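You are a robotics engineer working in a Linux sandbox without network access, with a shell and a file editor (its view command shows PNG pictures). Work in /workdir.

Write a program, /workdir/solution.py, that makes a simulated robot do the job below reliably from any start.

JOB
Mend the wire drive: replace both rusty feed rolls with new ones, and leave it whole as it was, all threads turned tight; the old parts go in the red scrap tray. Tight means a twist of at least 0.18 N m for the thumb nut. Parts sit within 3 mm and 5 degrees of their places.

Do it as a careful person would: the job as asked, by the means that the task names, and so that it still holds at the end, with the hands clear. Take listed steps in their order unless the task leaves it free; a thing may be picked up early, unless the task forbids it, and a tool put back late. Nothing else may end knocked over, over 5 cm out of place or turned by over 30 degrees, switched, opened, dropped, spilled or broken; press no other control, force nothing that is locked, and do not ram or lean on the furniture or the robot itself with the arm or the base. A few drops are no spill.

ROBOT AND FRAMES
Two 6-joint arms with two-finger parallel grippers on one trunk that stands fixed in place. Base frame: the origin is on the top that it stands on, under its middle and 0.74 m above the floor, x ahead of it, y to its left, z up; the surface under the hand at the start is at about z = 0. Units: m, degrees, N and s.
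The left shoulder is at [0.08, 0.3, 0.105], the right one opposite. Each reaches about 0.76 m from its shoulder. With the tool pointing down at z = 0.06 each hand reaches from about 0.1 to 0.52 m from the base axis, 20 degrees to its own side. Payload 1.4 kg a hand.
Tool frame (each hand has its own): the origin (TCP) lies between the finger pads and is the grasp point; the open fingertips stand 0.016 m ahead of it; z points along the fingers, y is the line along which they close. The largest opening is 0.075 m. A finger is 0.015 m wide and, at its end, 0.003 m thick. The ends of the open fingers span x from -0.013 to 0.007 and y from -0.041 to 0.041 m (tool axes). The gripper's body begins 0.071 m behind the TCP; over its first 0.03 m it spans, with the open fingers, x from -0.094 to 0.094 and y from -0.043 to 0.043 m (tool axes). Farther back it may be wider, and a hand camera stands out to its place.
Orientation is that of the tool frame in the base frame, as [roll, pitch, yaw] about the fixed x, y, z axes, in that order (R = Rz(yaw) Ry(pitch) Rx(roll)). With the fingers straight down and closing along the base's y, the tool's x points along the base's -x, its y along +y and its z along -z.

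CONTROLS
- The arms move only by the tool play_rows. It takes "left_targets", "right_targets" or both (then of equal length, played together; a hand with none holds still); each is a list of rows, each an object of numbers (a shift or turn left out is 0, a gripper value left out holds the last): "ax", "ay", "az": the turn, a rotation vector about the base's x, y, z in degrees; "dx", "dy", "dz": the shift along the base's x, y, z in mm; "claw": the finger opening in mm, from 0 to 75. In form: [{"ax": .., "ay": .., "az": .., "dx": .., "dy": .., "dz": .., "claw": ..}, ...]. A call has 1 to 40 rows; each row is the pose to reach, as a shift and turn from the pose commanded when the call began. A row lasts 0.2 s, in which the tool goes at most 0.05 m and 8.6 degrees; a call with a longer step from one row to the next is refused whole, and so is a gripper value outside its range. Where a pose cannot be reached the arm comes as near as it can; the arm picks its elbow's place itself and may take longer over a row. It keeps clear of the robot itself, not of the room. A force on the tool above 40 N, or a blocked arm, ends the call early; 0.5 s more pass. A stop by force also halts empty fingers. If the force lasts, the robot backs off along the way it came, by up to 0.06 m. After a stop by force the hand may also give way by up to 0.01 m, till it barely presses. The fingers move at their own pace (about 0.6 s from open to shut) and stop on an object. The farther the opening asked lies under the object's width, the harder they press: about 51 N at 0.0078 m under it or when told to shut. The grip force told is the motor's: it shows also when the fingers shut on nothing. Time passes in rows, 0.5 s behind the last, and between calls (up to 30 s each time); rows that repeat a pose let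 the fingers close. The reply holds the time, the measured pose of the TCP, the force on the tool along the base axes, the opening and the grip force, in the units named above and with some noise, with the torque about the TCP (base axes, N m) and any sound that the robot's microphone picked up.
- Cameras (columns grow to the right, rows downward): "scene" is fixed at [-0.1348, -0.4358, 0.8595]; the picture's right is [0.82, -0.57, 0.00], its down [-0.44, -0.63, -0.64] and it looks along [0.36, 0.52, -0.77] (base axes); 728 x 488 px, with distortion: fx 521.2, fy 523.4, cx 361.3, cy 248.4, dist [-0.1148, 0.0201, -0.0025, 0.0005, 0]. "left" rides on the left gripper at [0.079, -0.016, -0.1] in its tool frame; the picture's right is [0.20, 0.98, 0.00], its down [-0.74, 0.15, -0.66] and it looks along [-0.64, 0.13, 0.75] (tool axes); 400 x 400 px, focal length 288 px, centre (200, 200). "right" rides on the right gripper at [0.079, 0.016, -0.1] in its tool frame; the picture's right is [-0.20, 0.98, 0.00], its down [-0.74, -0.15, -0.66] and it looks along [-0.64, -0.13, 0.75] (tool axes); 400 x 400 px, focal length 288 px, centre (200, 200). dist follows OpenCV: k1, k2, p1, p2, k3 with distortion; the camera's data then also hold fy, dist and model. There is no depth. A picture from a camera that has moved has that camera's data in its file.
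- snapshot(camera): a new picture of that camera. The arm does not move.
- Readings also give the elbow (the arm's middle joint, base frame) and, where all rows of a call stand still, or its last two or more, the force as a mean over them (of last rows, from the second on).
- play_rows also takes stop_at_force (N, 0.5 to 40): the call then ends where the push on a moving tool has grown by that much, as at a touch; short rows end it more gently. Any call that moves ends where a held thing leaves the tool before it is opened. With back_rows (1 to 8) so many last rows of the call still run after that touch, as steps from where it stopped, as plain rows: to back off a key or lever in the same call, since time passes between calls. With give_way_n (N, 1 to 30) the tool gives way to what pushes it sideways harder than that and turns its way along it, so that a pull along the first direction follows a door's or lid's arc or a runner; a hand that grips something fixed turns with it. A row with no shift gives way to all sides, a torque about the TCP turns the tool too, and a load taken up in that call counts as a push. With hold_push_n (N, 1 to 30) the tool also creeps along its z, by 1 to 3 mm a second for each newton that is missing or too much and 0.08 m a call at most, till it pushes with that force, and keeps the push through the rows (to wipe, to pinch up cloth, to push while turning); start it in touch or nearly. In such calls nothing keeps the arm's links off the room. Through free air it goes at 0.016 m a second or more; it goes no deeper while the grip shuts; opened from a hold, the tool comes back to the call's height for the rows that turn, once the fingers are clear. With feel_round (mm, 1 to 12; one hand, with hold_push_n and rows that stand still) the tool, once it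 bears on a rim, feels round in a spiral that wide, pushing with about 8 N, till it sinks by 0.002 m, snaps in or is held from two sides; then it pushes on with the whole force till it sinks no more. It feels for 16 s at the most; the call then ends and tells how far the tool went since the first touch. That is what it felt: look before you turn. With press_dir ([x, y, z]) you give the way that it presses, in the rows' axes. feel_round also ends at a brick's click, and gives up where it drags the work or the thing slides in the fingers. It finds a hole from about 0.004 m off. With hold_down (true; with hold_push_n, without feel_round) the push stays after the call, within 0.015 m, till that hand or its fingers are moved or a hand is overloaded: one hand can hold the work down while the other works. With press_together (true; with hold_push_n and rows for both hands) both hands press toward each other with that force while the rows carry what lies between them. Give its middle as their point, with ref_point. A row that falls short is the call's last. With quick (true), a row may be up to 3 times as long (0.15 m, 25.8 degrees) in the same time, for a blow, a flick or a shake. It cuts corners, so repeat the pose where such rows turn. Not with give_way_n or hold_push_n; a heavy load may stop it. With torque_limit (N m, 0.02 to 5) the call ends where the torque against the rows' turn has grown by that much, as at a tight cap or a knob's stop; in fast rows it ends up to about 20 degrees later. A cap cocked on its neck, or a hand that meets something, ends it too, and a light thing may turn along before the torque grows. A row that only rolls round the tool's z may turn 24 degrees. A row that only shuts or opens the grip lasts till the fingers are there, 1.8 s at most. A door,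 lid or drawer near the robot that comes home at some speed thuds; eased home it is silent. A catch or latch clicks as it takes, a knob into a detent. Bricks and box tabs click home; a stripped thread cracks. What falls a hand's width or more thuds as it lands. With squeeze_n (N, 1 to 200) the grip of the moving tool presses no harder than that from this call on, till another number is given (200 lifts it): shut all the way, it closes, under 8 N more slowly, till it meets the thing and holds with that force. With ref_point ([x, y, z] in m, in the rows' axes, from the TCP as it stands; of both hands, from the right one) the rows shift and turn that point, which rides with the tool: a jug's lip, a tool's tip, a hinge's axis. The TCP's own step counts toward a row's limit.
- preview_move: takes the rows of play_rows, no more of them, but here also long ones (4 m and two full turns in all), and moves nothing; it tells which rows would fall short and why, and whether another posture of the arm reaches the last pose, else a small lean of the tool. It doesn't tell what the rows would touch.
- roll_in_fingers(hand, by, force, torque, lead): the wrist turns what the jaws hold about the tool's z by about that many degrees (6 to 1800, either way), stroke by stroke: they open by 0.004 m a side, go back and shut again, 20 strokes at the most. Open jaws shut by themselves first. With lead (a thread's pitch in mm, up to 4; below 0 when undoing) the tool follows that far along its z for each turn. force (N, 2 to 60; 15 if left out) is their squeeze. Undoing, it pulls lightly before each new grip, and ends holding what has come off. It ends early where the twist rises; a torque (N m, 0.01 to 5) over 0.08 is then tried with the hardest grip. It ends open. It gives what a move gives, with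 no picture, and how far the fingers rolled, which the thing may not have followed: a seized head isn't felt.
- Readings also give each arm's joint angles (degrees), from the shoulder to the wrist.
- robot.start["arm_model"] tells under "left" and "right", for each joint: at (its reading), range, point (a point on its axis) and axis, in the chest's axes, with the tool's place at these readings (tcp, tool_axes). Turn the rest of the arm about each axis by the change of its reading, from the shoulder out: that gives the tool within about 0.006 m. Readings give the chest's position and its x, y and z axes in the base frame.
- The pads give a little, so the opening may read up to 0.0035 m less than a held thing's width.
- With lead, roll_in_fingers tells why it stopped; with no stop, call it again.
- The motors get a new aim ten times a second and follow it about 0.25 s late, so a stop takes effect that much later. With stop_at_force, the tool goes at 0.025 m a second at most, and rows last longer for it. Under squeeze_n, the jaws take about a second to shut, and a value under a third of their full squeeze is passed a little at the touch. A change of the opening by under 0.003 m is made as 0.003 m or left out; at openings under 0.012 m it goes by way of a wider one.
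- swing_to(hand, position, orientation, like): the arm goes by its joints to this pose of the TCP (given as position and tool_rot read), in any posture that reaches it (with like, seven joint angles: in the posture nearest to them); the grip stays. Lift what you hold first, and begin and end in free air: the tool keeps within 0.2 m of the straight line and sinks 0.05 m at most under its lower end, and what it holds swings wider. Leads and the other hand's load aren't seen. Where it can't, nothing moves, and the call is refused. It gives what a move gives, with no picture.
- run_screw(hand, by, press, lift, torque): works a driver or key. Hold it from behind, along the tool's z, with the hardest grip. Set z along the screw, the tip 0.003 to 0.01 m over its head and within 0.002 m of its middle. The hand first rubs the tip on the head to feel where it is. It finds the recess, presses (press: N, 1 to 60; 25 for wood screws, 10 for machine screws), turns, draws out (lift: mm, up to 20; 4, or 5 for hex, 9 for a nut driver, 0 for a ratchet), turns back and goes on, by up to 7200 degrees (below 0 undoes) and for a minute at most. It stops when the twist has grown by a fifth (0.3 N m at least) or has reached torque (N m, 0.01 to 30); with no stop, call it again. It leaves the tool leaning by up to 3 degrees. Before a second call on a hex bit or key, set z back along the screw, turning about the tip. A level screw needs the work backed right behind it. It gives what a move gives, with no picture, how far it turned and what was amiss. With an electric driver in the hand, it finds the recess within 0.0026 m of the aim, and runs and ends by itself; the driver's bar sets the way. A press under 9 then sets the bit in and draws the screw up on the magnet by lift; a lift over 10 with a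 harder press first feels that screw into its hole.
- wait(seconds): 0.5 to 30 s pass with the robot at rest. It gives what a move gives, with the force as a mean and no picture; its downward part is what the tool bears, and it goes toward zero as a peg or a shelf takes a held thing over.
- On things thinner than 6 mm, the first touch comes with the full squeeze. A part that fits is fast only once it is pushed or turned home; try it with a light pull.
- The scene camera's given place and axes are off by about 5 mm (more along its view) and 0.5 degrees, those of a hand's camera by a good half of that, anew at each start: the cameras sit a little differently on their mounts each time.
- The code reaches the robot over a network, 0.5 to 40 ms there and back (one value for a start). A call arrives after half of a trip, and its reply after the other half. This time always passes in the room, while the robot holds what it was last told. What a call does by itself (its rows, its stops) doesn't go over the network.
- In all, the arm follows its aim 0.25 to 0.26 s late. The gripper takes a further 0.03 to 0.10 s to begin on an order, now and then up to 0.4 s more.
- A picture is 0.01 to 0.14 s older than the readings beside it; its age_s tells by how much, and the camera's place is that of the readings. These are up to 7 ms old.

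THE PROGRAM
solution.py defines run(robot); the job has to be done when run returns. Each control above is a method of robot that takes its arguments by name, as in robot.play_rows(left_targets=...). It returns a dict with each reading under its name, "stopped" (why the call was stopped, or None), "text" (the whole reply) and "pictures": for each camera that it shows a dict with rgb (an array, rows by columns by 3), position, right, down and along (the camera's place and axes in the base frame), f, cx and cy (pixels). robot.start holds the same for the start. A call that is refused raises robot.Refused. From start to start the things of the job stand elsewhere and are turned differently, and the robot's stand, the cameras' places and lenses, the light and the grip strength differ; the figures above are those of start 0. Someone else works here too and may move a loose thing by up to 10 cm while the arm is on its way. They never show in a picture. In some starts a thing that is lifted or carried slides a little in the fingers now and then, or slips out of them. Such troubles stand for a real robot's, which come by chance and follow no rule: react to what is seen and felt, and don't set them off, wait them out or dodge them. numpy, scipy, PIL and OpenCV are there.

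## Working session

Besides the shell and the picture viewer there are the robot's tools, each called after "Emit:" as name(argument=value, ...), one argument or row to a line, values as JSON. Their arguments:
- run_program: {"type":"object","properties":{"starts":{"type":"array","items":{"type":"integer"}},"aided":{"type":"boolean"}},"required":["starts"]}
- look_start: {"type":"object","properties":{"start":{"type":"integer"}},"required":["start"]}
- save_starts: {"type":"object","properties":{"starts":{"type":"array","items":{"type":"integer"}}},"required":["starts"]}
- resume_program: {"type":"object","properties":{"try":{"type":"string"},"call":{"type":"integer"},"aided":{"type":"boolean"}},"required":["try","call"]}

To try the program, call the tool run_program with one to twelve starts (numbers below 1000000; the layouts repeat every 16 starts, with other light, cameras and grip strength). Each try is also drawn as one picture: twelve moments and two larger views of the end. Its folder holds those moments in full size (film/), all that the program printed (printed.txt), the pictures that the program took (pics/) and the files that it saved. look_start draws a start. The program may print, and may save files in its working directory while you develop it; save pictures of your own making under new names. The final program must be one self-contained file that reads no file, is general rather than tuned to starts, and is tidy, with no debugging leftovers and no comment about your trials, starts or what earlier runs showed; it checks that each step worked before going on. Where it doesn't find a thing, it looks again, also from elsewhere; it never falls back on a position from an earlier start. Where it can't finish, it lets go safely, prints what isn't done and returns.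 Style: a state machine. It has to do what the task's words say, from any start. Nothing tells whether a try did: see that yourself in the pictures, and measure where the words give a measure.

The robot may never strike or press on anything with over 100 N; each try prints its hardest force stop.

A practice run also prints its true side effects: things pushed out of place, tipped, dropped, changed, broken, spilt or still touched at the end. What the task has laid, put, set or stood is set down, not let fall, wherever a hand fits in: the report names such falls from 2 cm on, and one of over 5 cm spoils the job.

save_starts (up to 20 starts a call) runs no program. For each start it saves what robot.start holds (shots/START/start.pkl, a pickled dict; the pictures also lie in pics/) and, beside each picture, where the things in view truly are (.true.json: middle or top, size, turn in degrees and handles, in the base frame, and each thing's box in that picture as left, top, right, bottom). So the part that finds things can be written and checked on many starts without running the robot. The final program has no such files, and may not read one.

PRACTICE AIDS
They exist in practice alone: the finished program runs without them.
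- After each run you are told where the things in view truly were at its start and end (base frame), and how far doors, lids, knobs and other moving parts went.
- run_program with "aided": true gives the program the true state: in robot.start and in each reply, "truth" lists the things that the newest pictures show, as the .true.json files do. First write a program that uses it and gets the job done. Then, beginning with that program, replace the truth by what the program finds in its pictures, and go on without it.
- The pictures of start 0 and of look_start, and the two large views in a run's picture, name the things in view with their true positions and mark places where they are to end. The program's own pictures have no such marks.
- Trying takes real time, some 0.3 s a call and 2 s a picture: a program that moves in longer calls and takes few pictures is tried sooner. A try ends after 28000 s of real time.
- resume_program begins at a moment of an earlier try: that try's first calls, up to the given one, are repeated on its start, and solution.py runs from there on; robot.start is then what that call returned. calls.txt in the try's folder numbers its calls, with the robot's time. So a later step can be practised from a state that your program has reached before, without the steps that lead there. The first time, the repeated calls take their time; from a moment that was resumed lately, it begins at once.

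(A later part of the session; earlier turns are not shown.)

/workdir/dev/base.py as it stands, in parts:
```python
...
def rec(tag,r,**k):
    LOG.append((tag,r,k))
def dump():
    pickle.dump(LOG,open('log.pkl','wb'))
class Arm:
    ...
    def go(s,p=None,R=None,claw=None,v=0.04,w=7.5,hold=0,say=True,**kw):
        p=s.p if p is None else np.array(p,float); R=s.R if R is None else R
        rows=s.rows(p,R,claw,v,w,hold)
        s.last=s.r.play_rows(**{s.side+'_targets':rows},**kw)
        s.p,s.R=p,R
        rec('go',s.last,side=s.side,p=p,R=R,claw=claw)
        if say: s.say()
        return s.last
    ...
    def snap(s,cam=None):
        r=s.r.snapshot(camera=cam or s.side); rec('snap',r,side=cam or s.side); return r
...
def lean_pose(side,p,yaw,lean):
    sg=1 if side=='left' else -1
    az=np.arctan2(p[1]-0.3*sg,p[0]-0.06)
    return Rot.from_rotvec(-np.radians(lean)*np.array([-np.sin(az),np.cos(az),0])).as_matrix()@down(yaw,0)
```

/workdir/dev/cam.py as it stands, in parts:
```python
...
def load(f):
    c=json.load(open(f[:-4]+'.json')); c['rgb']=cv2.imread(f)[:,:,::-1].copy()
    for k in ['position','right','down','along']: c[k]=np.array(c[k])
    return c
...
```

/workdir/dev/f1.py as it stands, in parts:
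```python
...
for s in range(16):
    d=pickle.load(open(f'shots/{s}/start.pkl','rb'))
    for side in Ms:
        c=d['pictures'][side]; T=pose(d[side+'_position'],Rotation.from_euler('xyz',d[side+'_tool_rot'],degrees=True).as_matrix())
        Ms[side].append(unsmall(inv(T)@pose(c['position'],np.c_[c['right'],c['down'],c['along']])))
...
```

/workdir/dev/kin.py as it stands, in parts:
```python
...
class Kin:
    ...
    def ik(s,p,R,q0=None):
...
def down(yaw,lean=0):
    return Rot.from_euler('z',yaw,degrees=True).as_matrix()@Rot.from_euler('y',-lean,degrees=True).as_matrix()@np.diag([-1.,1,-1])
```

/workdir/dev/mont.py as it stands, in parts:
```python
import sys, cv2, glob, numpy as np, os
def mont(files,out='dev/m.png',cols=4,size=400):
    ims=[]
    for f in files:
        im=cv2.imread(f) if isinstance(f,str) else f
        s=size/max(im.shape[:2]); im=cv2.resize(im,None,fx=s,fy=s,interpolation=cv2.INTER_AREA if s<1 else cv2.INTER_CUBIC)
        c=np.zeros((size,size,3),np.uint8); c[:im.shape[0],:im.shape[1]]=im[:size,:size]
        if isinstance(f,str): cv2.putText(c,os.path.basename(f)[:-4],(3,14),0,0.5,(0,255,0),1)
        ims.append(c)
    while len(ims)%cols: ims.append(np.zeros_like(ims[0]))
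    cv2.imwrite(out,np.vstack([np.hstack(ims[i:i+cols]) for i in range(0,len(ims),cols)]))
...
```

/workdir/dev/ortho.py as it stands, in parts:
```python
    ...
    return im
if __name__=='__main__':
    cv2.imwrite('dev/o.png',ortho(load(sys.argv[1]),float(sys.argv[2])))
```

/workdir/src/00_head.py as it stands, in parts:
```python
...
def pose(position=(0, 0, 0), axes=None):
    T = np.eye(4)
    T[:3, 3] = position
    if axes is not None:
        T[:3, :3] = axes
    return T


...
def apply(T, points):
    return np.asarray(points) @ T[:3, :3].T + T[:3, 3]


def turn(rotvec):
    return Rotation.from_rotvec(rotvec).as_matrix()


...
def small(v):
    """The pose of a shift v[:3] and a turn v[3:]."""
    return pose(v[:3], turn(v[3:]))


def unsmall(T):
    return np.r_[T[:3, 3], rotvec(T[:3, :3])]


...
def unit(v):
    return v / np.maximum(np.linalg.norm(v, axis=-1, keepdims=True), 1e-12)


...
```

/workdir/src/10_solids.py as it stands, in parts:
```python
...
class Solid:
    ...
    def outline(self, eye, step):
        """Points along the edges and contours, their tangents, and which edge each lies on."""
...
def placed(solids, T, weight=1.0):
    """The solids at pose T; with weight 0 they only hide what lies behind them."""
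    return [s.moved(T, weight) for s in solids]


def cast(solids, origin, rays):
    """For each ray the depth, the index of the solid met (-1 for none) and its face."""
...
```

```bash
cd /workdir; cat > src/20_vision.py <<'E'
# ---------------------------------------------------------------------------
# Pictures, and fitting solids to them
# ---------------------------------------------------------------------------

class Picture:
    """A camera picture.  Its colours are reckoned against the grey of the bench."""

    def __init__(self, data):
        self.rgb = np.asarray(data["rgb"], np.float32)
        self.size = self.rgb.shape[1::-1]
        self.focal = np.array([data["f"], data.get("fy", data["f"])], float)
        self.centre = np.array([data["cx"], data["cy"]], float) - 0.5
        self.dist = np.asarray(data.get("dist", np.zeros(5)), float)
        self.given = pose(data["position"], np.c_[data["right"], data["down"], data["along"]])
        self.free = np.ones(self.rgb.shape[:2], bool)
        self.balance()

    def balance(self):
        logs = np.log(cv2.GaussianBlur(self.rgb, (0, 0), 0.8) + 8)
        tint = np.dstack([logs[..., 0] - logs[..., 1], logs[..., :2].mean(2) - logs[..., 2]])
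        bright = logs.mean(2)
        greyish = self.free & (np.abs(tint).max(2) < 0.3) & (bright > np.log(60))
        if greyish.sum() < 500:
            grey = np.full(3, np.log(125.0))
        else:
            grey = np.median(logs[greyish], axis=0)
        self.look = self.channels(logs - grey)
        self.shade = self.channels(cv2.GaussianBlur(self.rgb, (0, 0), 0.6) / np.exp(grey))
        self.odds_cache = {}

    @staticmethod
    def channels(c):
        return np.stack([c.mean(-1), c[..., 0] - c[..., 1], c[..., :2].mean(-1) - c[..., 2]],
                        -1).astype(np.float32)

    def project(self, points):
        """Pixels of points that are given in the camera's frame."""
        xy = points[..., :2] / np.maximum(points[..., 2:], 1e-3)
        if self.dist.any():
            k1, k2, p1, p2, k3 = self.dist
            x, y = xy[..., 0], xy[..., 1]
            r2 = np.minimum(x * x + y * y, 2.0)
            k = 1 + r2 * (k1 + r2 * (k2 + r2 * k3))
            xy = np.stack([x * k + 2 * p1 * x * y + p2 * (r2 + 2 * x * x),
                           y * k + p1 * (r2 + 2 * y * y) + 2 * p2 * x * y], -1)
        return xy * self.focal + self.centre

    def rays(self, pixels):
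        xy = (np.asarray(pixels, float).reshape(-1, 2) - self.centre) / self.focal
        if self.dist.any():
            xy = cv2.undistortPoints(xy[:, None], np.eye(3), self.dist)[:, 0]
        return np.c_[xy, np.ones(len(xy))]

    def read(self, image, pixels, outside=0.0):
        at = np.asarray(pixels, np.float32).reshape(-1, np.shape(pixels)[-2], 2)
        values = cv2.remap(image, at, None, cv2.INTER_LINEAR, borderValue=(outside,) * 4)
        return values.reshape(np.shape(pixels)[:-1] + image.shape[2:])

    def shows(self, pixels):
        return self.read(self.free.astype(np.float32), pixels) > 0.99

    def share(self, material):
        """For each pixel, how surely it has that material's colour (0 to 1)."""
        bright, red, yellow = np.moveaxis(self.look, -1, 0)
        chroma = np.hypot(red, yellow)

        def over(value, limit, soft):
            return 0.5 + 0.5 * np.tanh((value - limit) / soft)

        if material == BLACK:
            return over(-bright, 0.48, 0.2) * over(-chroma, -0.3, 0.1)
        if material == YELLOW:
            return over(yellow, 0.55, 0.15) * over(yellow - 2.2 * np.abs(red), 0.1, 0.15)
        if material == RUST:
            return over(red, 0.16, 0.07) * over(-red, -0.7, 0.1) * over(2.2 * red - yellow, 0, 0.15)
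        if material == BLUE:
            return over(-yellow, 0.27, 0.1)
        if material == GREEN:
            return over(-red, 0.3, 0.1) * over(yellow - 0.7 * red, 0, 0.1)
        if material == RED:
            return over(red, 0.65, 0.1) * over(red - yellow, 0.1, 0.1)
        return over(bright, -0.55, 0.2) * over(-chroma, -0.25, 0.08)

    def odds(self, material, blur):
        """A blurred map of how much each pixel speaks for the material."""
        material = GREY if material == STEEL else material
        if (material, blur) not in self.odds_cache:
            share = self.share(material)
            usual = np.clip(share[self.free].mean(), 0.1, 0.7)
            odds = np.where(self.free, share - usual, 0).astype(np.float32)
            self.odds_cache[material, blur] = cv2.GaussianBlur(odds, (0, 0), blur)
        return self.odds_cache[material, blur]


def twist_map(T):
    """Carries a small motion from a frame into the frame in which that frame has pose T."""
    A = np.zeros((6, 6))
    A[:3, :3] = A[3:, 3:] = T[:3, :3]
    A[:3, 3:] = np.cross(T[:3, 3], T[:3, :3].T).T
    return A


def spread(shift_mm, turn_degrees, at=None):
    """The covariance of a pose, from its deviations along and about the axes of the frame at."""
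    sigma = np.r_[np.ones(3) * shift_mm * MM, np.ones(3) * np.radians(turn_degrees)]
    A = np.eye(6) if at is None else twist_map(at)
    return A @ np.diag(sigma ** 2) @ A.T


def search_pose(picture, solids, T, cov, hiding=()):
    """A coarse pose in the camera's frame: the one near T whose surfaces meet the right colours."""
    scene = placed(solids, T) + list(hiding)
    corners = np.vstack([s.outline(np.zeros(3), 0.01)[0] for s in scene[:len(solids)]])
    pixels = picture.project(corners[corners[:, 2] > 0.02])
    if not len(pixels):
        return T
    low = np.maximum(pixels.min(0), -30)
    high = np.minimum(pixels.max(0), np.array(picture.size) + 30)
    if (high <= low).any():
        return T
    random = np.random.default_rng(0)
    rays = picture.rays(random.uniform(low, high, (5000, 2)))
    depth, index, _ = cast(scene, np.zeros(3), rays)
    groups = []
    for material in range(len(LOOKS)):
        own = [i for i, s in enumerate(solids) if s.material == material and s.weight > 0]
        on = np.flatnonzero(np.isin(index, own))
        if len(on) > 3:
            points = apply(inv(T), rays[on[:150]] * depth[on[:150], None])
            groups.append((material, points, np.sqrt(len(on)) / len(points)))
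    root = np.linalg.cholesky(cov)
    mean, scatter = np.zeros(6), 1.2 * np.eye(6)
    for blur in (5, 5, 3, 3, 1.5, 1.5):
        draws = mean + random.standard_normal((900, 6)) @ scatter.T
        motions = draws @ root.T
        axes = T[:3, :3] @ turn(motions[:, 3:])
        origins = apply(T, motions[:, :3])
        score = np.zeros(len(draws))
        for material, points, weight in groups:
            pixels = picture.project(points @ axes.transpose(0, 2, 1) + origins[:, None])
            score += weight * picture.read(picture.odds(material, blur), pixels).sum(1)
        score = score / max(1e-9, sum(w * len(p) for _, p, w in groups)) - 0.002 * (draws ** 2).sum(1)
        best = draws[np.argsort(-score)[:40]]
        mean = best.mean(0)
        scatter = np.linalg.cholesky(1.5 * np.cov(best.T) + 0.1 * scatter @ scatter.T)
    return T @ small(root @ mean)


class Edges:
    """Model points on visible edges, each with the places across it where the picture has one."""

    def __init__(self, picture, points, normals, change, weight, reach):
        self.points, self.normals, self.weight = points, normals, weight
        self.pixels = picture.project(points)
        self.offsets = np.arange(-reach - 1.0, reach + 1.01, 0.5)
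        line = self.pixels[:, None] + self.offsets[:, None] * normals[:, None]
        sideways = normals[:, None, ::-1] * [1, -1]
        profile = sum(picture.read(picture.shade, line + k * sideways) for k in (-1, 0, 1)) / 3
        slope = profile[:, 4:] - profile[:, :-4]
        known = np.abs(change).sum(1) > 0
        strength = np.where(known[:, None], np.einsum("nsc,nc->ns", slope, unit(change)),
                            np.abs(slope[..., 0]))
        shown = picture.shows(line)
        strength = np.where(shown[:, 4:] & shown[:, :-4], strength, np.nan)
        before, at, after = strength[:, :-2], strength[:, 1:-1], strength[:, 2:]
        peak = (at > before) & (at >= after) & (at > 0.04)
        between = np.where(peak, 0.5 * (before - after) / np.where(peak, before - 2 * at + after, 1), 0)
        self.found = self.offsets[3:-3] + 0.5 * between
        usual = np.where(known, np.clip(0.25 * np.linalg.norm(change, axis=1), 0.08, 0.2), 0.1)
        self.vote = np.where(peak, at ** 2 / (at ** 2 + usual[:, None] ** 2), 0)
        self.vote *= np.where(peak, at / np.where(peak, at, 1e-6).max(1, keepdims=True), 0) ** 0.5

    def match(self, picture, points, sigma):
        """How far the found edges lie from the points (pixels), and how surely they are theirs."""
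        moved = ((picture.project(points) - self.pixels) * self.normals).sum(1)
        miss = self.found - moved[:, None]
        vote = self.vote * np.exp(-0.5 * (miss / sigma) ** 2)
        total = vote.sum(1)
        return (vote * miss).sum(1) / np.maximum(total, 1e-9), total / (total + 0.15)

    def slopes(self, picture, points):
        """How each point moves across its edge with a small motion in the camera's frame."""
        n = self.normals * picture.focal / points[:, 2:]
        along = np.c_[n, -(n * points[:, :2]).sum(1) / points[:, 2]]
        return np.c_[along, np.cross(points, along)]


def shade_of(look):
    bright, red, yellow = np.moveaxis(look, -1, 0)
    green = bright - (red - yellow + red / 2) / 3
    logs = np.stack([green + red, green, green + red / 2 - yellow], -1)
    return Picture.channels(np.exp(logs)) * [0.7, 1, 1]


def find_edges(picture, solids, hiding, reach):
    """The visible edges of solids that are given in the camera's frame."""
    scene = list(solids) + list(hiding)
    parts = []
    for i, solid in enumerate(solids):
        if solid.weight > 0:
            step = 4.0 * max(solid.frame[2, 3], 0.08) / picture.focal[0]
            points, tangents, edge = solid.outline(np.zeros(3), step)
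            parts.append((points, tangents, np.full(len(points), i), edge))
    points, tangents, owner, edge = (np.concatenate(p) for p in zip(*parts))
    pixels = picture.project(points)
    along = picture.project(points + 1e-4 * tangents) - pixels
    lengthwise = np.linalg.norm(along, axis=1) * points[:, 2] / (1e-4 * picture.focal[0])
    normals = unit(along)[:, ::-1] * [1, -1]
    keep = np.flatnonzero((points[:, 2] > 0.03) & picture.shows(pixels) & (lengthwise > 0.2))
    points, owner, pixels, normals = points[keep], owner[keep], pixels[keep], normals[keep]
    if len(points) < 8:
        return None
    materials = np.array([s.material for s in scene] + [GREY])
    weights = np.array([s.weight for s in scene] + [1.0])
    sides = [cast(scene, np.zeros(3), picture.rays(pixels + k * normals)) for k in (-1.3, 1.3)]
    (_, first, first_face), (_, second, second_face) = sides
    in_view = cast(scene, np.zeros(3), points / points[:, 2:])[0] > points[:, 2] - 0.6 * MM
    visible = (in_view & ((first == owner) | (second == owner))
               & ((first != second) | (first_face != second_face)))
    change = shade_of(LOOKS[materials[second]]) - shade_of(LOOKS[materials[first]])
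    change[np.linalg.norm(change, axis=1) < 0.15] = 0
    alike = ~change.any(1)
    weight = weights[owner] * np.where(alike, 0.4, 1.0)
    use = visible & ~(alike & (materials[owner] == BLACK))
    if use.sum() < 8:
        return None
    edges = Edges(picture, points[use], normals[use], change[use], weight[use], reach)
    edges.owner, edges.source, edges.alike = owner[use], keep[use], alike[use]
    return edges


class Fit:
    """A pose in the camera's frame, with what the picture tells of it (info) and how well it agrees."""

    def __init__(self, T, info=None, agreement=0.0, count=0):
        self.T, self.agreement, self.count = T, agreement, count
        self.info = np.zeros((6, 6)) if info is None else info


def settle(picture, edges, T, guess, cov, sigmas):
    """Moves T till the model's edges lie on the picture's; cov is that of the guess, in its frame."""
    prior = np.linalg.inv(cov)
    own = apply(inv(T), edges.points)
    for sigma in sigmas:
        points = apply(T, own)
        miss, sure = edges.match(picture, points, sigma)
        J = edges.slopes(picture, points) @ twist_map(T)
        weighted = J * (sure * edges.weight)[:, None] / (1.0 + 0.5 * sigma) ** 2
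        info = weighted.T @ J
        step = np.linalg.solve(info + prior, weighted.T @ miss - prior @ unsmall(inv(guess) @ T))
        T = T @ small(step)
    sure = edges.match(picture, apply(T, own), 1.0)[1]
    told = edges.weight * ~edges.alike
    return Fit(T, info, float(sure @ told / max(told.sum(), 1e-9)), float(sure @ told))


def fit_pose(picture, solids, guess, cov, hiding=(), search=True):
    """Fits the solids to the picture.  guess is their pose in the camera's frame."""
    fits = []
    for T in [guess] + ([search_pose(picture, solids, guess, cov, hiding)] if search else []):
        fit = Fit(T)
        for reach, sigmas in ((10, (5, 4, 3, 2.5)), (6, (2.5, 2, 1.5, 1.2)), (4, (1.2, 1, 0.8, 0.8))):
            edges = find_edges(picture, placed(solids, fit.T), hiding, reach)
            if edges is None:
                fit = Fit(fit.T)
                break
            fit = settle(picture, edges, fit.T, guess, cov, sigmas)
        fits.append(fit)
    return max(fits, key=lambda f: f.agreement * np.sqrt(f.count))


E
cat > dev/fing.py <<'E'
import pickle,sys,glob
for f in ['00_head','10_solids','20_vision']: exec(open(f'src/{f}.py').read())
from scipy.optimize import least_squares
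np.set_printoptions(precision=2,suppress=True,linewidth=200)
def nominal(side):
    s=1 if side=='left' else -1
    R=np.array([[s*0.203,-0.7385,-0.643],[0.9792,s*0.153,s*0.1333],[0.0,-0.6567,0.7542]])
    return pose([0.0787,-s*0.0164,-0.1003],Rotation.from_matrix(R).as_matrix())
# vertices: x, y outward, z (mm): C B A D E F
V0=np.array([[-25,0,-45],[-4,0,8],[0,0,16],[3,2,16],[8,9,-3],[18,24,-25.]])
def segs(V,half=37.5):
    P=[];Tn=[]
    for sy in (1,-1):
        W=V*[1,sy,1]+[0,sy*half,0]
        for i,n in zip(range(5),(24,5,2,9,12)):
            a=(np.arange(n)+0.7)/(n+0.4)
            P.append(W[i]+a[:,None]*(W[i+1]-W[i])); Tn.append(np.tile(unit(W[i+1]-W[i])*sy,(n,1)))
    return np.vstack(P)*MM,np.vstack(Tn)
def edges_for(pic,T,V,reach):
    P,Tn=segs(V); p=apply(T,P); u=pic.project(p); al=unit(pic.project(p+1e-4*Tn@T[:3,:3].T)-u)
    n=al[:,::-1]*[1,-1]
    ch=np.tile([0.5,0,0],(len(p),1))
    e=Edges(pic,p,n,ch,np.ones(len(p)),reach); e.alike=np.zeros(len(p),bool); return e
if __name__=='__main__':
    pics=[]
    for s in range(56):
        d=pickle.load(open(f'shots/{s}/start.pkl','rb'))
        for side in ['left','right']:
            pics.append((s,side,Picture(d['pictures'][side])))
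    V=V0.copy(); Ts=[inv(nominal(side)) for s,side,p in pics]
    free=[(0,0),(1,0),(1,2),(2,0),(3,0),(3,1),(4,0),(4,1),(4,2),(5,0),(5,1)]
    for it in range(12):
        H=np.zeros((len(free),)*2); g=np.zeros(len(free)); ag=[]
        for i,(s,side,pic) in enumerate(pics):
            G=inv(nominal(side)); cov=spread(3,0.4,nominal(side))
            T=Ts[i]
            for reach,sg in ([(24,(12,10,8,6,5,4)),(10,(4,3,3))] if it<3 else [])+[(6,(2,1.5) if it<5 else (1.5,1,1))]:
                e=edges_for(pic,T,V,reach); f=settle(pic,e,T,G,cov,sg); T=f.T
            Ts[i]=T; ag.append(f.agreement)
            p=apply(T,segs(V)[0]); miss,sure=e.match(pic,p,3 if it<3 else 1.5 if it<6 else 1)
            S=e.slopes(pic,p); J=S@twist_map(T)
            K=[]
            for a in free:
                V2=V.copy(); V2[a]+=0.01; K.append((S[:,:3]*(apply(T,segs(V2)[0])-p)).sum(1)/0.01)
            K=np.array(K).T; w=sure/2.0
            A=J.T@(J*w[:,None])+np.linalg.inv(cov); B=J.T@(K*w[:,None])
            r=J.T@(w*miss)-np.linalg.inv(cov)@unsmall(inv(G)@T)
            H+=K.T@(K*w[:,None])-B.T@np.linalg.solve(A,B); g+=K.T@(w*miss)-B.T@np.linalg.solve(A,r)
        dv=np.linalg.solve(H+np.eye(len(free))*0.5,g)
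        for a,x in zip(free,dv): V[a]+=x
        E=np.array([unsmall(inv(nominal(side))@inv(T)) for (s,side,p),T in zip(pics,Ts)])*np.r_[[1e3]*3,[57.3]*3]
        print(it,np.mean(ag),np.min(ag),V.ravel(),'\n  mean',E[::2].mean(0),E[1::2].mean(0),'sd',E.std(0))
    pickle.dump((V,Ts),open('dev/fing.pkl','wb'))
    print(np.sort(ag)[:10],np.argsort(ag)[:10]); print(E[:2])
    sys.path.insert(0,'dev'); from mont import mont
    ims=[]
    for i in list(np.argsort(ag)[:3])+[16]:
        im=cv2.resize(pics[i][2].rgb[110:370,:,::-1].astype(np.uint8),None,fx=2,fy=2)
        for u in pics[i][2].project(apply(Ts[i],segs(V)[0])): cv2.circle(im,tuple(((u+0.5-[0,110])*2).astype(int)),1,(0,0,255),-1)
        ims.append(im)
    cv2.imwrite('dev/m.png',np.vstack([np.hstack(ims[:2]),np.hstack(ims[2:])]))
E
time python3 dev/fing.py
```

```text
0 0.3375265890322713 0.2604564693997426 [-42.64   0.   -45.   -11.39   0.     1.71  -0.95   0.    16.     3.72   2.02  16.     6.97   7.45  -4.35  17.03  22.52 -25.  ] 
  mean [  1.48  -1.13 -10.25  -0.39   0.26   0.13] [ -1.27  -0.98 -10.16  -0.4   -0.26  -0.14] sd [2.05 1.46 3.23 0.07 0.27 0.26]
1 0.5555060267325261 0.49618600096938653 [-46.4    0.   -45.   -13.83   0.     4.56  -2.     0.    16.     4.73   1.94  16.     8.2    6.29  -9.45  16.89  18.96 -25.  ] 
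  mean [ 1.25 -0.28 -3.41 -0.13 -0.05 -0.54] [-1.05 -0.16 -3.46 -0.17  0.06  0.58] sd [1.98 1.92 3.56 0.09 0.11 0.57]
2 0.5822391652283877 0.4954962323436909 [-46.63   0.   -45.   -15.47   0.     2.9   -3.17   0.    16.     6.47   1.57  16.     8.51   6.38 -13.84  15.54  16.8  -25.  ] 
  mean [ 0.92 -0.43 -0.18 -0.08 -0.06 -0.48] [-0.8  -0.57 -0.2  -0.11  0.07  0.48] sd [1.86 2.07 3.53 0.13 0.11 0.51]
3 0.6236685724376141 0.50528725350007 [-46.7    0.   -45.   -16.52   0.     1.58  -3.36   0.    16.     7.7    1.08  16.     8.17   6.7  -15.39  14.67  16.22 -25.  ] 
  mean [ 1.02 -0.66  0.27 -0.13 -0.11 -0.46] [-0.87 -0.76  0.23 -0.17  0.13  0.5 ] sd [1.86 2.11 3.54 0.14 0.15 0.5 ]
4 0.6402451661358322 0.5030563420191958 [-46.6    0.   -45.   -17.14   0.     0.53  -3.34   0.    16.     7.81   1.05  16.     8.4    6.87 -17.39  13.03  17.47 -25.  ] 
  mean [ 1.05 -0.78  0.5  -0.11 -0.11 -0.43] [-0.91 -0.89  0.43 -0.11  0.12  0.46] sd [1.86 2.12 3.57 0.12 0.15 0.46]
5 0.6472037088101891 0.5063007868381612 [-46.62   0.   -45.   -17.22   0.     0.54  -3.5    0.    16.     7.96   0.9   16.     8.51   7.1  -18.71  12.09  18.8  -25.  ] 
  mean [ 0.99 -0.25  0.2  -0.04 -0.12 -0.5 ] [-0.87 -0.39  0.15 -0.02  0.13  0.52] sd [1.85 2.16 3.61 0.12 0.16 0.53]
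6 0.6485381063568469 0.5038744448101601 [-46.57   0.   -45.   -17.4    0.     0.12  -3.42   0.    16.     7.76   1.02  16.     8.63   7.15 -19.53  11.45  19.35 -25.  ] 
  mean [ 0.96 -0.06  0.16  0.01 -0.11 -0.5 ] [-0.86 -0.22  0.12  0.02  0.12  0.52] sd [1.84 2.17 3.62 0.12 0.15 0.53]
7 0.6507508855299154 0.5035505964657901 [-46.6    0.   -45.   -17.51   0.     0.01  -3.49   0.    16.     7.76   0.98  16.     8.67   7.25 -20.02  11.18  19.82 -25.  ] 
  mean [ 0.94  0.08  0.04  0.02 -0.11 -0.51] [-0.83 -0.06 -0.01  0.04  0.12  0.54] sd [1.82 2.2  3.62 0.12 0.15 0.54]
8 0.6506022737965729 0.5029241630154403 [-46.59   0.   -45.   -17.58   0.    -0.12  -3.47   0.    16.     7.68   1.01  16.     8.74   7.31 -20.49  10.94  20.26 -25.  ] 
  mean [ 0.93  0.13  0.04  0.03 -0.1  -0.51] [-0.81 -0.01 -0.01  0.05  0.11  0.54] sd [1.82 2.19 3.61 0.12 0.15 0.54]
9 0.6506732929001596 0.499738621808386 [-46.59   0.   -45.   -17.61   0.    -0.14  -3.49   0.    16.     7.67   1.    16.     8.77   7.37 -20.82  10.79  20.64 -25.  ] 
  mean [ 0.92  0.18  0.01  0.03 -0.1  -0.52] [-0.8   0.06 -0.06  0.06  0.11  0.55] sd [1.82 2.21 3.61 0.12 0.14 0.55]
10 0.6501252952906851 0.5007012625320684 [-46.58   0.   -45.   -17.61   0.    -0.16  -3.48   0.    16.     7.66   1.    16.     8.81   7.42 -21.09  10.57  20.94 -25.  ] 
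  mean [ 0.91  0.21  0.    0.04 -0.1  -0.52] [-0.8   0.07 -0.05  0.06  0.11  0.54] sd [1.82 2.21 3.61 0.12 0.14 0.55]
11 0.6498613159219785 0.499445330147375 [-46.59   0.   -45.   -17.61   0.    -0.15  -3.49   0.    16.     7.66   0.99  16.     8.83   7.47 -21.31  10.4   21.19 -25.  ] 
  mean [ 0.9   0.24 -0.01  0.05 -0.09 -0.53] [-0.79  0.09 -0.07  0.06  0.11  0.55] sd [1.82 2.21 3.61 0.13 0.14 0.55]
[0.5  0.51 0.59 0.62 0.62 0.62 0.63 0.63 0.63 0.63] [ 70  18  29  38   6  63   2 102  22  77]
[[ 3.06 -3.31  1.97  0.11 -0.01 -0.56]
 [-0.2  -0.51 -2.65  0.07  0.15  0.48]]
real	0m8.572s
user	0m8.013s
sys	0m0.646s
```

View /workdir/dev/m.png

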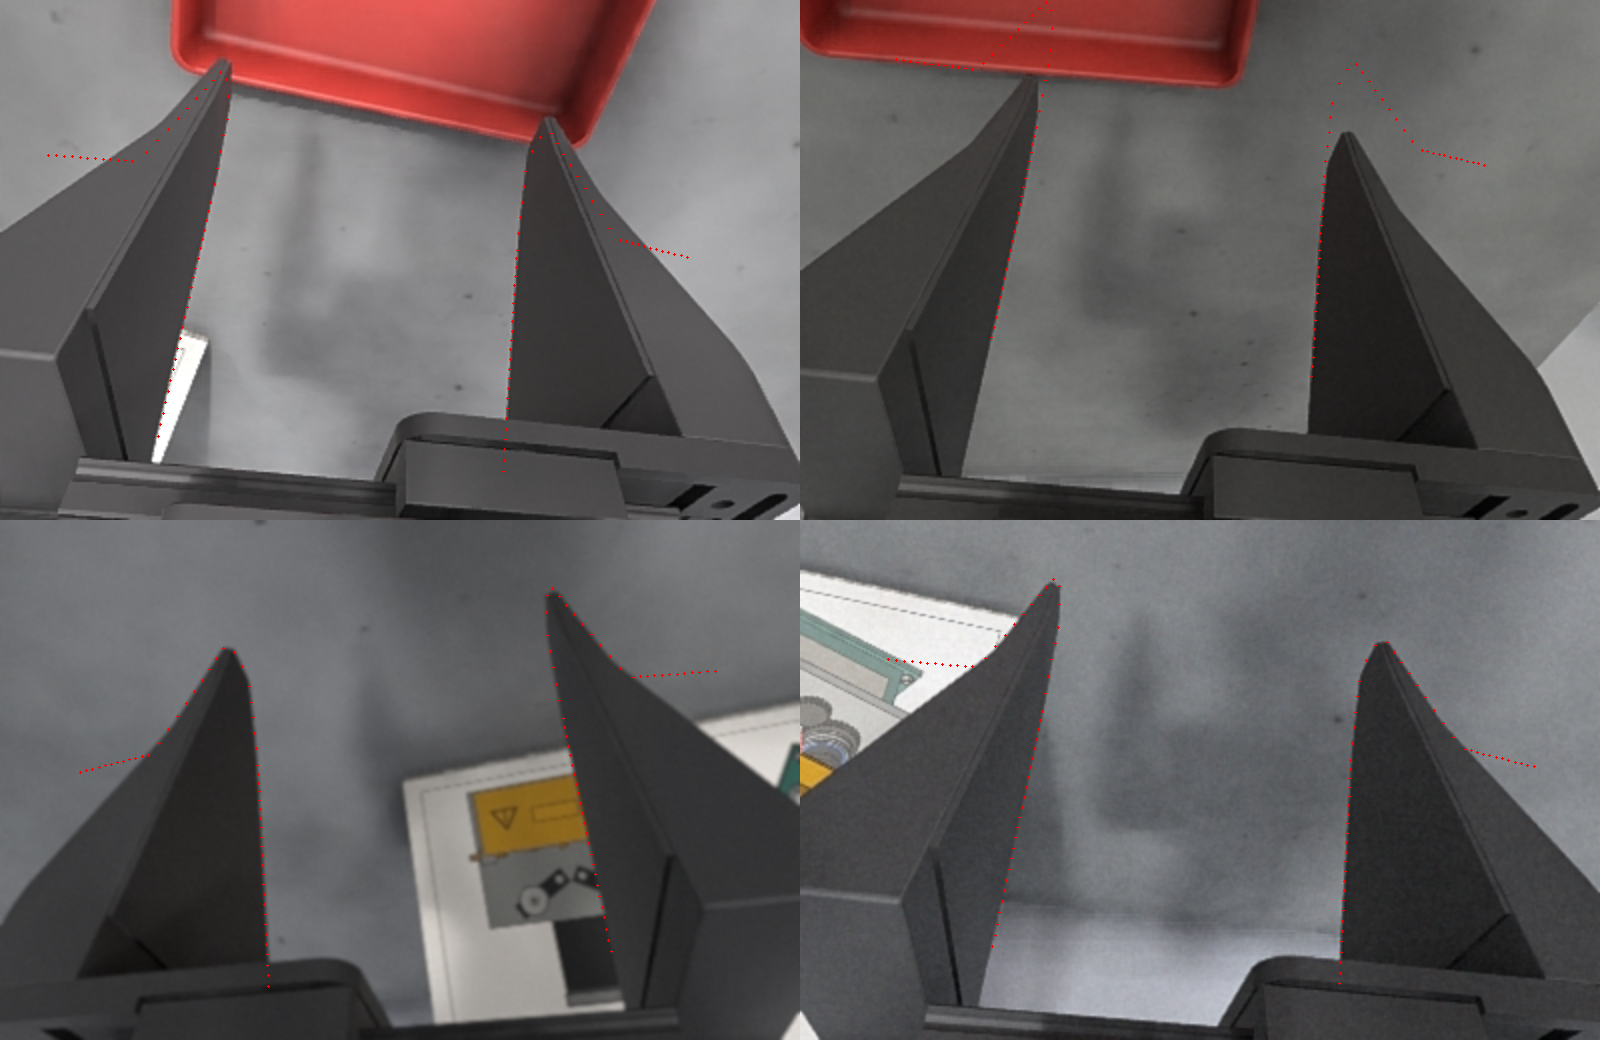

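```bash
cd /workdir; cat > dev/e8.py <<'E'
def run(robot):
    rec('start',robot.start)
    g=[t for t in robot.start['truth'] if t['name']=='roll guard'][0]['centre']
    R=Arm(robot,'right'); L=Arm(robot,'left')
    for A,sg in ((L,1),(R,-1)):
        k=Kin(robot.start['arm_model'][A.side],np.array([0,0,0.105]))
        A.go([0.33,0.42*sg,0.13],down(30*sg,0),say=False); A.snap()
        A.go(claw=45,hold=2,say=False); A.snap()
        A.go(claw=15,hold=2,say=False); A.snap()
        A.go([0.33,0.3*sg,0.2],down(0,20),claw=75,say=False)
        az=np.degrees(np.arctan2(g[1]-0.3*sg,g[0]+0.03-0.06))
        for dyaw,lean,z in [(0,15,0.185),(-50,15,0.185),(50,15,0.185),(0,30,0.19),(90,25,0.185),(-90,25,0.185),(0,22,0.22)]:
            yaw=az+dyaw
            Rm=lean_pose(A.side,np.array(g),yaw,lean)
            # aim the upper part of the picture at the drive
            cam=Rm@np.array([0.079,0,-0.1]); d=Rm@np.array([-0.37,0,0.93])
            tgt=np.array([g[0]+0.025,g[1],0.11]); s=(z+cam[2]-tgt[2])/-d[2]
            p=tgt-s*d-cam
            q,e=k.ik(p,Rm)
            if e>1e-3: print('skip',p,yaw,lean); continue
            A.go(p,Rm,say=False); A.snap()
        A.go([0.3,0.35*sg,0.2],down(0,20),say=False)
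    dump()
E
cat dev/kin.py dev/base.py dev/e8.py > solution.py
```

```text
(no output)
```

Emit:
run_program(
  starts=[0,1,2,3,4,8],
  aided=true,
)

```text
start 0: the program ran to its end; ended at 45 s after 44 calls; force stops 0; side effects: none; picture: runs/011_start0/film.png
truly, at the start (base frame, m): new feed roll middle [0.147, -0.223, 0.006], turned -41.0 degrees; new feed roll middle [0.163, -0.049, 0.006], turned 6.0 degrees; roll guard middle [0.238, 0.0, 0.111], turned -90.0 degrees; scrap top [0.32, 0.3, 0.004], turned -90.0 degrees; red scrap tray middle [0.32, 0.3, 0.015], turned -90.0 degrees; peg board middle [0.25, -0.27, 0.01], turned -90.0 degrees; leaflet middle [0.625, 0.11, 0.133], turned -100.0 degrees
truly, at the end (base frame, m): new feed roll middle [0.147, -0.223, 0.006], turned -41.0 degrees; new feed roll middle [0.163, -0.049, 0.006], turned 6.0 degrees; roll guard middle [0.238, 0.0, 0.111], turned -90.0 degrees; rusty feed roll middle [0.254, -0.033, 0.096], turned -90.0 degrees; scrap top [0.32, 0.3, 0.004], turned -90.0 degrees; peg board middle [0.25, -0.27, 0.01], turned -90.0 degrees; red scrap tray middle [0.32, 0.3, 0.015], turned -90.0 degrees; leaflet middle [0.625, 0.11, 0.133], turned -100.0 degrees

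start 1: the program ran to its end; ended at 50 s after 44 calls; force stops 0; side effects: none; picture: runs/011_start1/film.png
truly, at the start (base frame, m): new feed roll middle [0.433, -0.29, 0.006], turned 124.0 degrees; new feed roll middle [0.286, -0.463, 0.006], turned -33.0 degrees; roll guard middle [0.288, -0.05, 0.111], turned -90.0 degrees; scrap top [0.37, 0.25, 0.004], turned -90.0 degrees; red scrap tray middle [0.37, 0.25, 0.015], turned -90.0 degrees; peg board middle [0.3, -0.32, 0.01], turned -90.0 degrees; leaflet middle [0.67, -0.036, 0.133], turned -96.0 degrees
truly, at the end (base frame, m): new feed roll middle [0.433, -0.29, 0.006], turned 124.0 degrees; new feed roll middle [0.286, -0.463, 0.006], turned -33.0 degrees; roll guard middle [0.288, -0.05, 0.111], turned -90.0 degrees; peg board middle [0.3, -0.32, 0.01], turned -90.0 degrees; red scrap tray middle [0.37, 0.25, 0.015], turned -90.0 degrees; leaflet middle [0.67, -0.036, 0.133], turned -96.0 degrees

start 2: the program ran to its end; ended at 52 s after 44 calls; force stops 0; side effects: none; picture: runs/011_start2/film.png
truly, at the start (base frame, m): new feed roll middle [0.278, -0.081, 0.013], turned -5.0 degrees; new feed roll middle [0.101, 0.072, 0.006], turned 56.0 degrees; roll guard middle [0.188, 0.05, 0.111], turned -90.0 degrees; scrap top [0.27, 0.35, 0.004], turned -90.0 degrees; red scrap tray middle [0.27, 0.35, 0.015], turned -90.0 degrees; peg board middle [0.278, -0.174, 0.01], turned -67.0 degrees; leaflet middle [0.554, 0.157, 0.133], turned -88.0 degrees
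truly, at the end (base frame, m): new feed roll middle [0.278, -0.081, 0.013], turned -5.0 degrees; new feed roll middle [0.101, 0.072, 0.006], turned 56.0 degrees; roll guard middle [0.188, 0.05, 0.111], turned -90.0 degrees; scrap top [0.27, 0.35, 0.004], turned -90.0 degrees; peg board middle [0.278, -0.174, 0.01], turned -67.0 degrees; red scrap tray middle [0.27, 0.35, 0.015], turned -90.0 degrees; leaflet middle [0.554, 0.157, 0.133], turned -88.0 degrees

start 3: the program ran to its end; ended at 58 s after 44 calls; force stops 0; side effects: none; picture: runs/011_start3/film.png
truly, at the start (base frame, m): new feed roll middle [0.427, -0.239, 0.006], turned 134.0 degrees; new feed roll middle [0.227, -0.132, 0.006], turned -162.0 degrees; roll guard middle [0.288, 0.0, 0.111], turned -90.0 degrees; rusty feed roll middle [0.304, 0.033, 0.096], turned -90.0 degrees; rusty feed roll middle [0.304, -0.033, 0.096], turned -90.0 degrees; scrap top [0.37, 0.3, 0.004], turned -90.0 degrees; red scrap tray middle [0.37, 0.3, 0.015], turned -90.0 degrees; peg board middle [0.3, -0.27, 0.01], turned -90.0 degrees; leaflet middle [0.628, 0.013, 0.133], turned -105.0 degrees
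truly, at the end (base frame, m): new feed roll middle [0.427, -0.239, 0.006], turned 134.0 degrees; new feed roll middle [0.227, -0.132, 0.006], turned -162.0 degrees; roll guard middle [0.288, 0.0, 0.111], turned -90.0 degrees; rusty feed roll middle [0.304, 0.033, 0.096], turned -90.0 degrees; rusty feed roll middle [0.304, -0.033, 0.096], turned -90.0 degrees; red scrap tray middle [0.37, 0.3, 0.015], turned -90.0 degrees; peg board middle [0.3, -0.27, 0.01], turned -90.0 degrees

start 4: the program ran to its end; ended at 51 s after 44 calls; force stops 0; side effects: none; picture: runs/011_start4/film.png
truly, at the start (base frame, m): new feed roll middle [0.213, -0.101, 0.006], turned 35.0 degrees; new feed roll middle [0.172, -0.007, 0.006], turned 85.0 degrees; roll guard middle [0.238, 0.05, 0.111], turned -90.0 degrees; rusty feed roll middle [0.254, 0.017, 0.096], turned -90.0 degrees; scrap top [0.32, 0.35, 0.004], turned -90.0 degrees; red scrap tray middle [0.32, 0.35, 0.015], turned -90.0 degrees; peg board middle [0.25, -0.22, 0.01], turned -90.0 degrees; leaflet middle [0.55, -0.02, 0.133], turned -99.0 degrees
truly, at the end (base frame, m): new feed roll middle [0.213, -0.101, 0.006], turned 35.0 degrees; new feed roll middle [0.172, -0.007, 0.006], turned 85.0 degrees; roll guard middle [0.238, 0.05, 0.111], turned -90.0 degrees; scrap top [0.32, 0.35, 0.004], turned -90.0 degrees; peg board middle [0.25, -0.22, 0.01], turned -90.0 degrees; red scrap tray middle [0.32, 0.35, 0.015], turned -90.0 degrees; leaflet middle [0.55, -0.02, 0.133], turned -99.0 degrees

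start 8: the program ran to its end; ended at 59 s after 44 calls; force stops 0; side effects: none; picture: runs/011_start8/film.png
truly, at the start (base frame, m): new feed roll middle [0.297, -0.144, 0.006], turned -52.0 degrees; new feed roll middle [0.086, -0.119, 0.006], turned 172.0 degrees; roll guard middle [0.188, 0.0, 0.111], turned -90.0 degrees; scrap top [0.27, 0.3, 0.004], turned -90.0 degrees; red scrap tray middle [0.27, 0.3, 0.015], turned -90.0 degrees; peg board middle [0.2, -0.27, 0.01], turned -90.0 degrees; leaflet middle [0.552, 0.015, 0.133], turned -94.0 degrees
truly, at the end (base frame, m): new feed roll middle [0.297, -0.144, 0.006], turned -52.0 degrees; new feed roll middle [0.086, -0.119, 0.006], turned 172.0 degrees; roll guard middle [0.188, 0.0, 0.111], turned -90.0 degrees; scrap top [0.27, 0.3, 0.004], turned -90.0 degrees; red scrap tray middle [0.27, 0.3, 0.015], turned -90.0 degrees; peg board middle [0.2, -0.27, 0.01], turned -90.0 degrees; leaflet middle [0.552, 0.015, 0.133], turned -94.0 degrees
```

```bash
ls /workdir/runs
```

```text
002_start0
003_start0
004_start0
005_start0
006_start0
007_start0
008_start0
011_start0
011_start1
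011_start2
011_start3
011_start4
011_start8
```

```bash
cd /workdir; cat > dev/fing.py <<'E'
import pickle,sys,glob
for f in ['00_head','10_solids','20_vision']: exec(open(f'src/{f}.py').read())
np.set_printoptions(precision=2,suppress=True,linewidth=200)
def nominal(side):
    s=1 if side=='left' else -1
    R=np.array([[s*0.203,-0.7385,-0.643],[0.9792,s*0.153,s*0.1333],[0.0,-0.6567,0.7542]])
    return pose([0.0787,-s*0.0164,-0.1003],Rotation.from_matrix(R).as_matrix())
V0=np.array([[-38,0,-32],[-15,0,4],[-1,0,16],[4,1.5,16],[7,8,-8],[10,26,-38.]])
NS=(20,5,2,9,14)
def segs(V,half=37.5):
    P=[];Tn=[]
    for sy in (1,-1):
        W=V*[1,sy,1]+[0,sy*half,0]
        for i,n in zip(range(5),NS):
            a=(np.arange(n)+0.8)/(n+0.6)
            P.append(W[i]+a[:,None]*(W[i+1]-W[i])); Tn.append(np.tile(unit(W[i+1]-W[i])*sy,(n,1)))
    return np.vstack(P)*MM,np.vstack(Tn)
def edges_for(pic,T,V,half,reach):
    P,Tn=segs(V,half); p=apply(T,P); u=pic.project(p); al=unit(pic.project(p+1e-4*Tn@T[:3,:3].T)-u)
    n=al[:,::-1]*[1,-1]
    ch=np.tile([0.5,0,0],(len(p),1))
    w=np.ones(len(p))
    if half<30: w[:NS[0]+NS[1]+2]=0 if half<15 else 1; w[sum(NS):sum(NS)+NS[0]+NS[1]+2]=0
    e=Edges(pic,p,n,ch,w,reach); e.alike=np.zeros(len(p),bool); return e
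if __name__=='__main__':
    units=[]
    for s in range(56):
        if s in (0,1,2,3,4,8): continue
        d=pickle.load(open(f'shots/{s}/start.pkl','rb'))
        for side in ['left','right']:
            units.append((s,side,[(Picture(d['pictures'][side]),d[side+'_width']*500)]))
    for s in (0,1,2,3,4,8):
        L=pickle.load(open(f'runs/011_start{s}/log.pkl','rb')); got={'left':[],'right':[]}
        for tag,r,k in L:
            if tag=='go': last=r
            if tag=='snap' and len(got[k['side']])<3: got[k['side']].append((Picture(r['pictures'][k['side']]),last[k['side']+'_width']*500))
        for side in got: units.append((s,side,got[side]))
    V=V0.copy(); Ts=[inv(nominal(side)) for s,side,p in units]
    free=[(0,0),(0,1),(1,0),(1,1),(1,2),(2,0),(2,1),(2,2),(3,0),(3,1),(3,2),(4,0),(4,1),(4,2),(5,0),(5,1)]
    for it in range(25):
        H=np.zeros((len(free),)*2); g=np.zeros(len(free)); ag=[]
        for i,(s,side,pl) in enumerate(units):
            G=inv(nominal(side)); cov=spread(2.5,0.4,nominal(side))
            T=Ts[i]; pic,half=pl[0]
            if it in (0,4,8):
                T=G
                for reach,sg in [(24,(12,10,8,6,5,4)),(10,(4,3,3))]:
                    T=settle(pic,edges_for(pic,T,V,half,reach),T,G,cov,sg).T
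            A=np.linalg.inv(cov); B=0; r=-A@unsmall(inv(G)@T); KK=0; gk=0
            for pic,half in (pl if it>5 else pl[:1]):
                e=edges_for(pic,T,V,half,8)
                p=apply(T,segs(V,half)[0]); miss,sure=e.match(pic,p,3 if it<10 else 1.5 if it<16 else 1)
                S=e.slopes(pic,p); J=S@twist_map(T); K=[]
                for a in free:
                    V2=V.copy(); V2[a]+=0.01; K.append((S[:,:3]*(apply(T,segs(V2,half)[0])-p)).sum(1)/0.01)
                K=np.array(K).T; w=sure*e.weight
                A=A+J.T@(J*w[:,None]); B=B+J.T@(K*w[:,None]); r=r+J.T@(w*miss); KK=KK+K.T@(K*w[:,None]); gk=gk+K.T@(w*miss)
                ag.append((w.sum()/e.weight.sum(),np.sqrt((w*miss**2).sum()/w.sum())))
            H+=KK-B.T@np.linalg.solve(A,B); g+=gk-B.T@np.linalg.solve(A,r); units[i]=(s,side,pl); Ts[i]=(T,A,B,r)
        dv=np.linalg.solve(H+np.eye(len(free))*1.0,g)
        for a,x in zip(free,dv): V[a]+=x
        Ts=[T@small(np.linalg.solve(A,r-B@dv)) for T,A,B,r in Ts]
        E=np.array([unsmall(inv(nominal(side))@inv(T)) for (s,side,p),T in zip(units,Ts)])*np.r_[[1e3]*3,[57.3]*3]
        if it%6==0: print(it,np.mean(ag,0),np.min(ag,0),V.ravel(),'\n  mean',E[::2].mean(0),E[1::2].mean(0),'sd',E.std(0))
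    pickle.dump((V,{(s,side):T for (s,side,p),T in zip(units,Ts)}),open('dev/fing.pkl','wb'))
    print(E[-12:]); print(np.array(ag[-36:]).T)
    ims=[]
    for i,j in [(-1,0),(-1,1),(-2,1),(-2,2)]:
        pic,half=units[i][2][j]
        im=cv2.resize(pic.rgb[130:330,50:350,::-1].astype(np.uint8),None,fx=2.5,fy=2.5)
        for u in pic.project(apply(Ts[i],segs(V,half)[0])): cv2.circle(im,tuple(((u+0.5-[50,130])*2.5).astype(int)),1,(0,0,255),-1)
        ims.append(im)
    cv2.imwrite('dev/m.png',np.vstack([np.hstack(ims[:2]),np.hstack(ims[2:])]))
E
time python3 dev/fing.py
```

```text
0 [0.7  1.99] [0.63 1.58] [-37.8   -0.13 -32.   -13.28  -1.05  -0.25  -1.22  -1.05  12.58  -1.56   3.69  23.95  12.25   6.6  -22.51  -0.29  32.37 -38.  ] 
  mean [ 0.9  -0.45  0.24  0.24  0.07 -0.45] [-0.59 -0.94  0.31 -0.06 -0.1   0.51] sd [1.78 1.81 3.54 0.43 0.17 0.54]
6 [0.85 0.4 ] [0.75 0.18] [-46.37   1.89 -32.   -17.59   0.16   1.28  -4.36  -0.01  14.89   5.5    1.87  19.9    6.31   7.9  -13.41   6.72  17.77 -38.  ] 
  mean [ 0.29 -0.03 -0.04  0.01  0.07 -0.08] [-0.16 -0.01 -0.13  0.   -0.05  0.1 ] sd [1.71 1.93 3.69 0.15 0.15 0.17]
12 [0.84 0.26] [0.74 0.15] [-46.81   1.98 -32.   -17.88   0.18   1.19  -4.56  -0.02  14.89   5.74   1.83  19.83   6.09   7.8  -12.88   6.48  17.91 -38.  ] 
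  mean [ 0.3   0.01  0.09 -0.    0.05 -0.07] [-0.11  0.05 -0.04  0.   -0.06  0.08] sd [1.69 1.92 3.69 0.13 0.15 0.16]
18 [0.83 0.18] [0.74 0.11] [-46.93   2.01 -32.   -17.93   0.19   1.16  -4.6   -0.    14.95   6.05   1.78  19.65   6.01   7.71 -12.47   6.48  17.9  -38.  ] 
  mean [ 0.34  0.02  0.08  0.    0.03 -0.06] [-0.13  0.05 -0.03  0.   -0.05  0.07] sd [1.69 1.91 3.69 0.12 0.14 0.16]
24 [0.83 0.18] [0.74 0.11] [-46.94   2.01 -32.   -17.94   0.19   1.15  -4.6   -0.    14.95   6.06   1.78  19.64   6.01   7.71 -12.46   6.48  17.9  -38.  ] 
  mean [ 0.34  0.02  0.09  0.    0.04 -0.06] [-0.13  0.05 -0.03  0.   -0.05  0.07] sd [1.69 1.91 3.69 0.12 0.14 0.16]
[[ 2.63 -3.54  2.14  0.02  0.08 -0.07]
 [-0.52 -0.18 -2.96  0.11  0.36 -0.08]
 [-0.3   3.55 -4.04 -0.11 -0.25  0.37]
 [-2.44  0.82  0.96  0.08  0.01  0.11]
 [-0.7  -1.11 -5.67  0.12 -0.22 -0.05]
 [ 1.33  1.18 -3.87  0.07  0.08 -0.08]
 [-1.33  1.8   1.25 -0.07 -0.22 -0.1 ]
 [-0.91  3.53  3.05 -0.21 -0.13 -0.07]
 [ 0.98  0.24  0.19  0.09 -0.11 -0.03]
 [ 1.51  3.5   3.12 -0.03  0.03  0.27]
 [-3.81  0.15  2.46 -0.15 -0.28 -0.04]
 [-0.2  -0.19  3.79  0.08  0.41 -0.14]]
[[0.77 0.81 0.82 0.82 0.83 0.82 0.74 0.75 0.81 0.84 0.83 0.83 0.83 0.84 0.83 0.74 0.78 0.79 0.84 0.84 0.83 0.78 0.81 0.82 0.83 0.84 0.83 0.81 0.79 0.81 0.77 0.79 0.81 0.79 0.82 0.83]
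 [0.19 0.15 0.16 0.16 0.2  0.18 0.19 0.14 0.24 0.15 0.21 0.18 0.19 0.18 0.2  0.19 0.25 0.25 0.19 0.12 0.19 0.19 0.23 0.19 0.16 0.16 0.15 0.22 0.22 0.23 0.2  0.15 0.15 0.19 0.24 0.18]]
real	0m18.018s
user	0m17.574s
sys	0m0.640s
```

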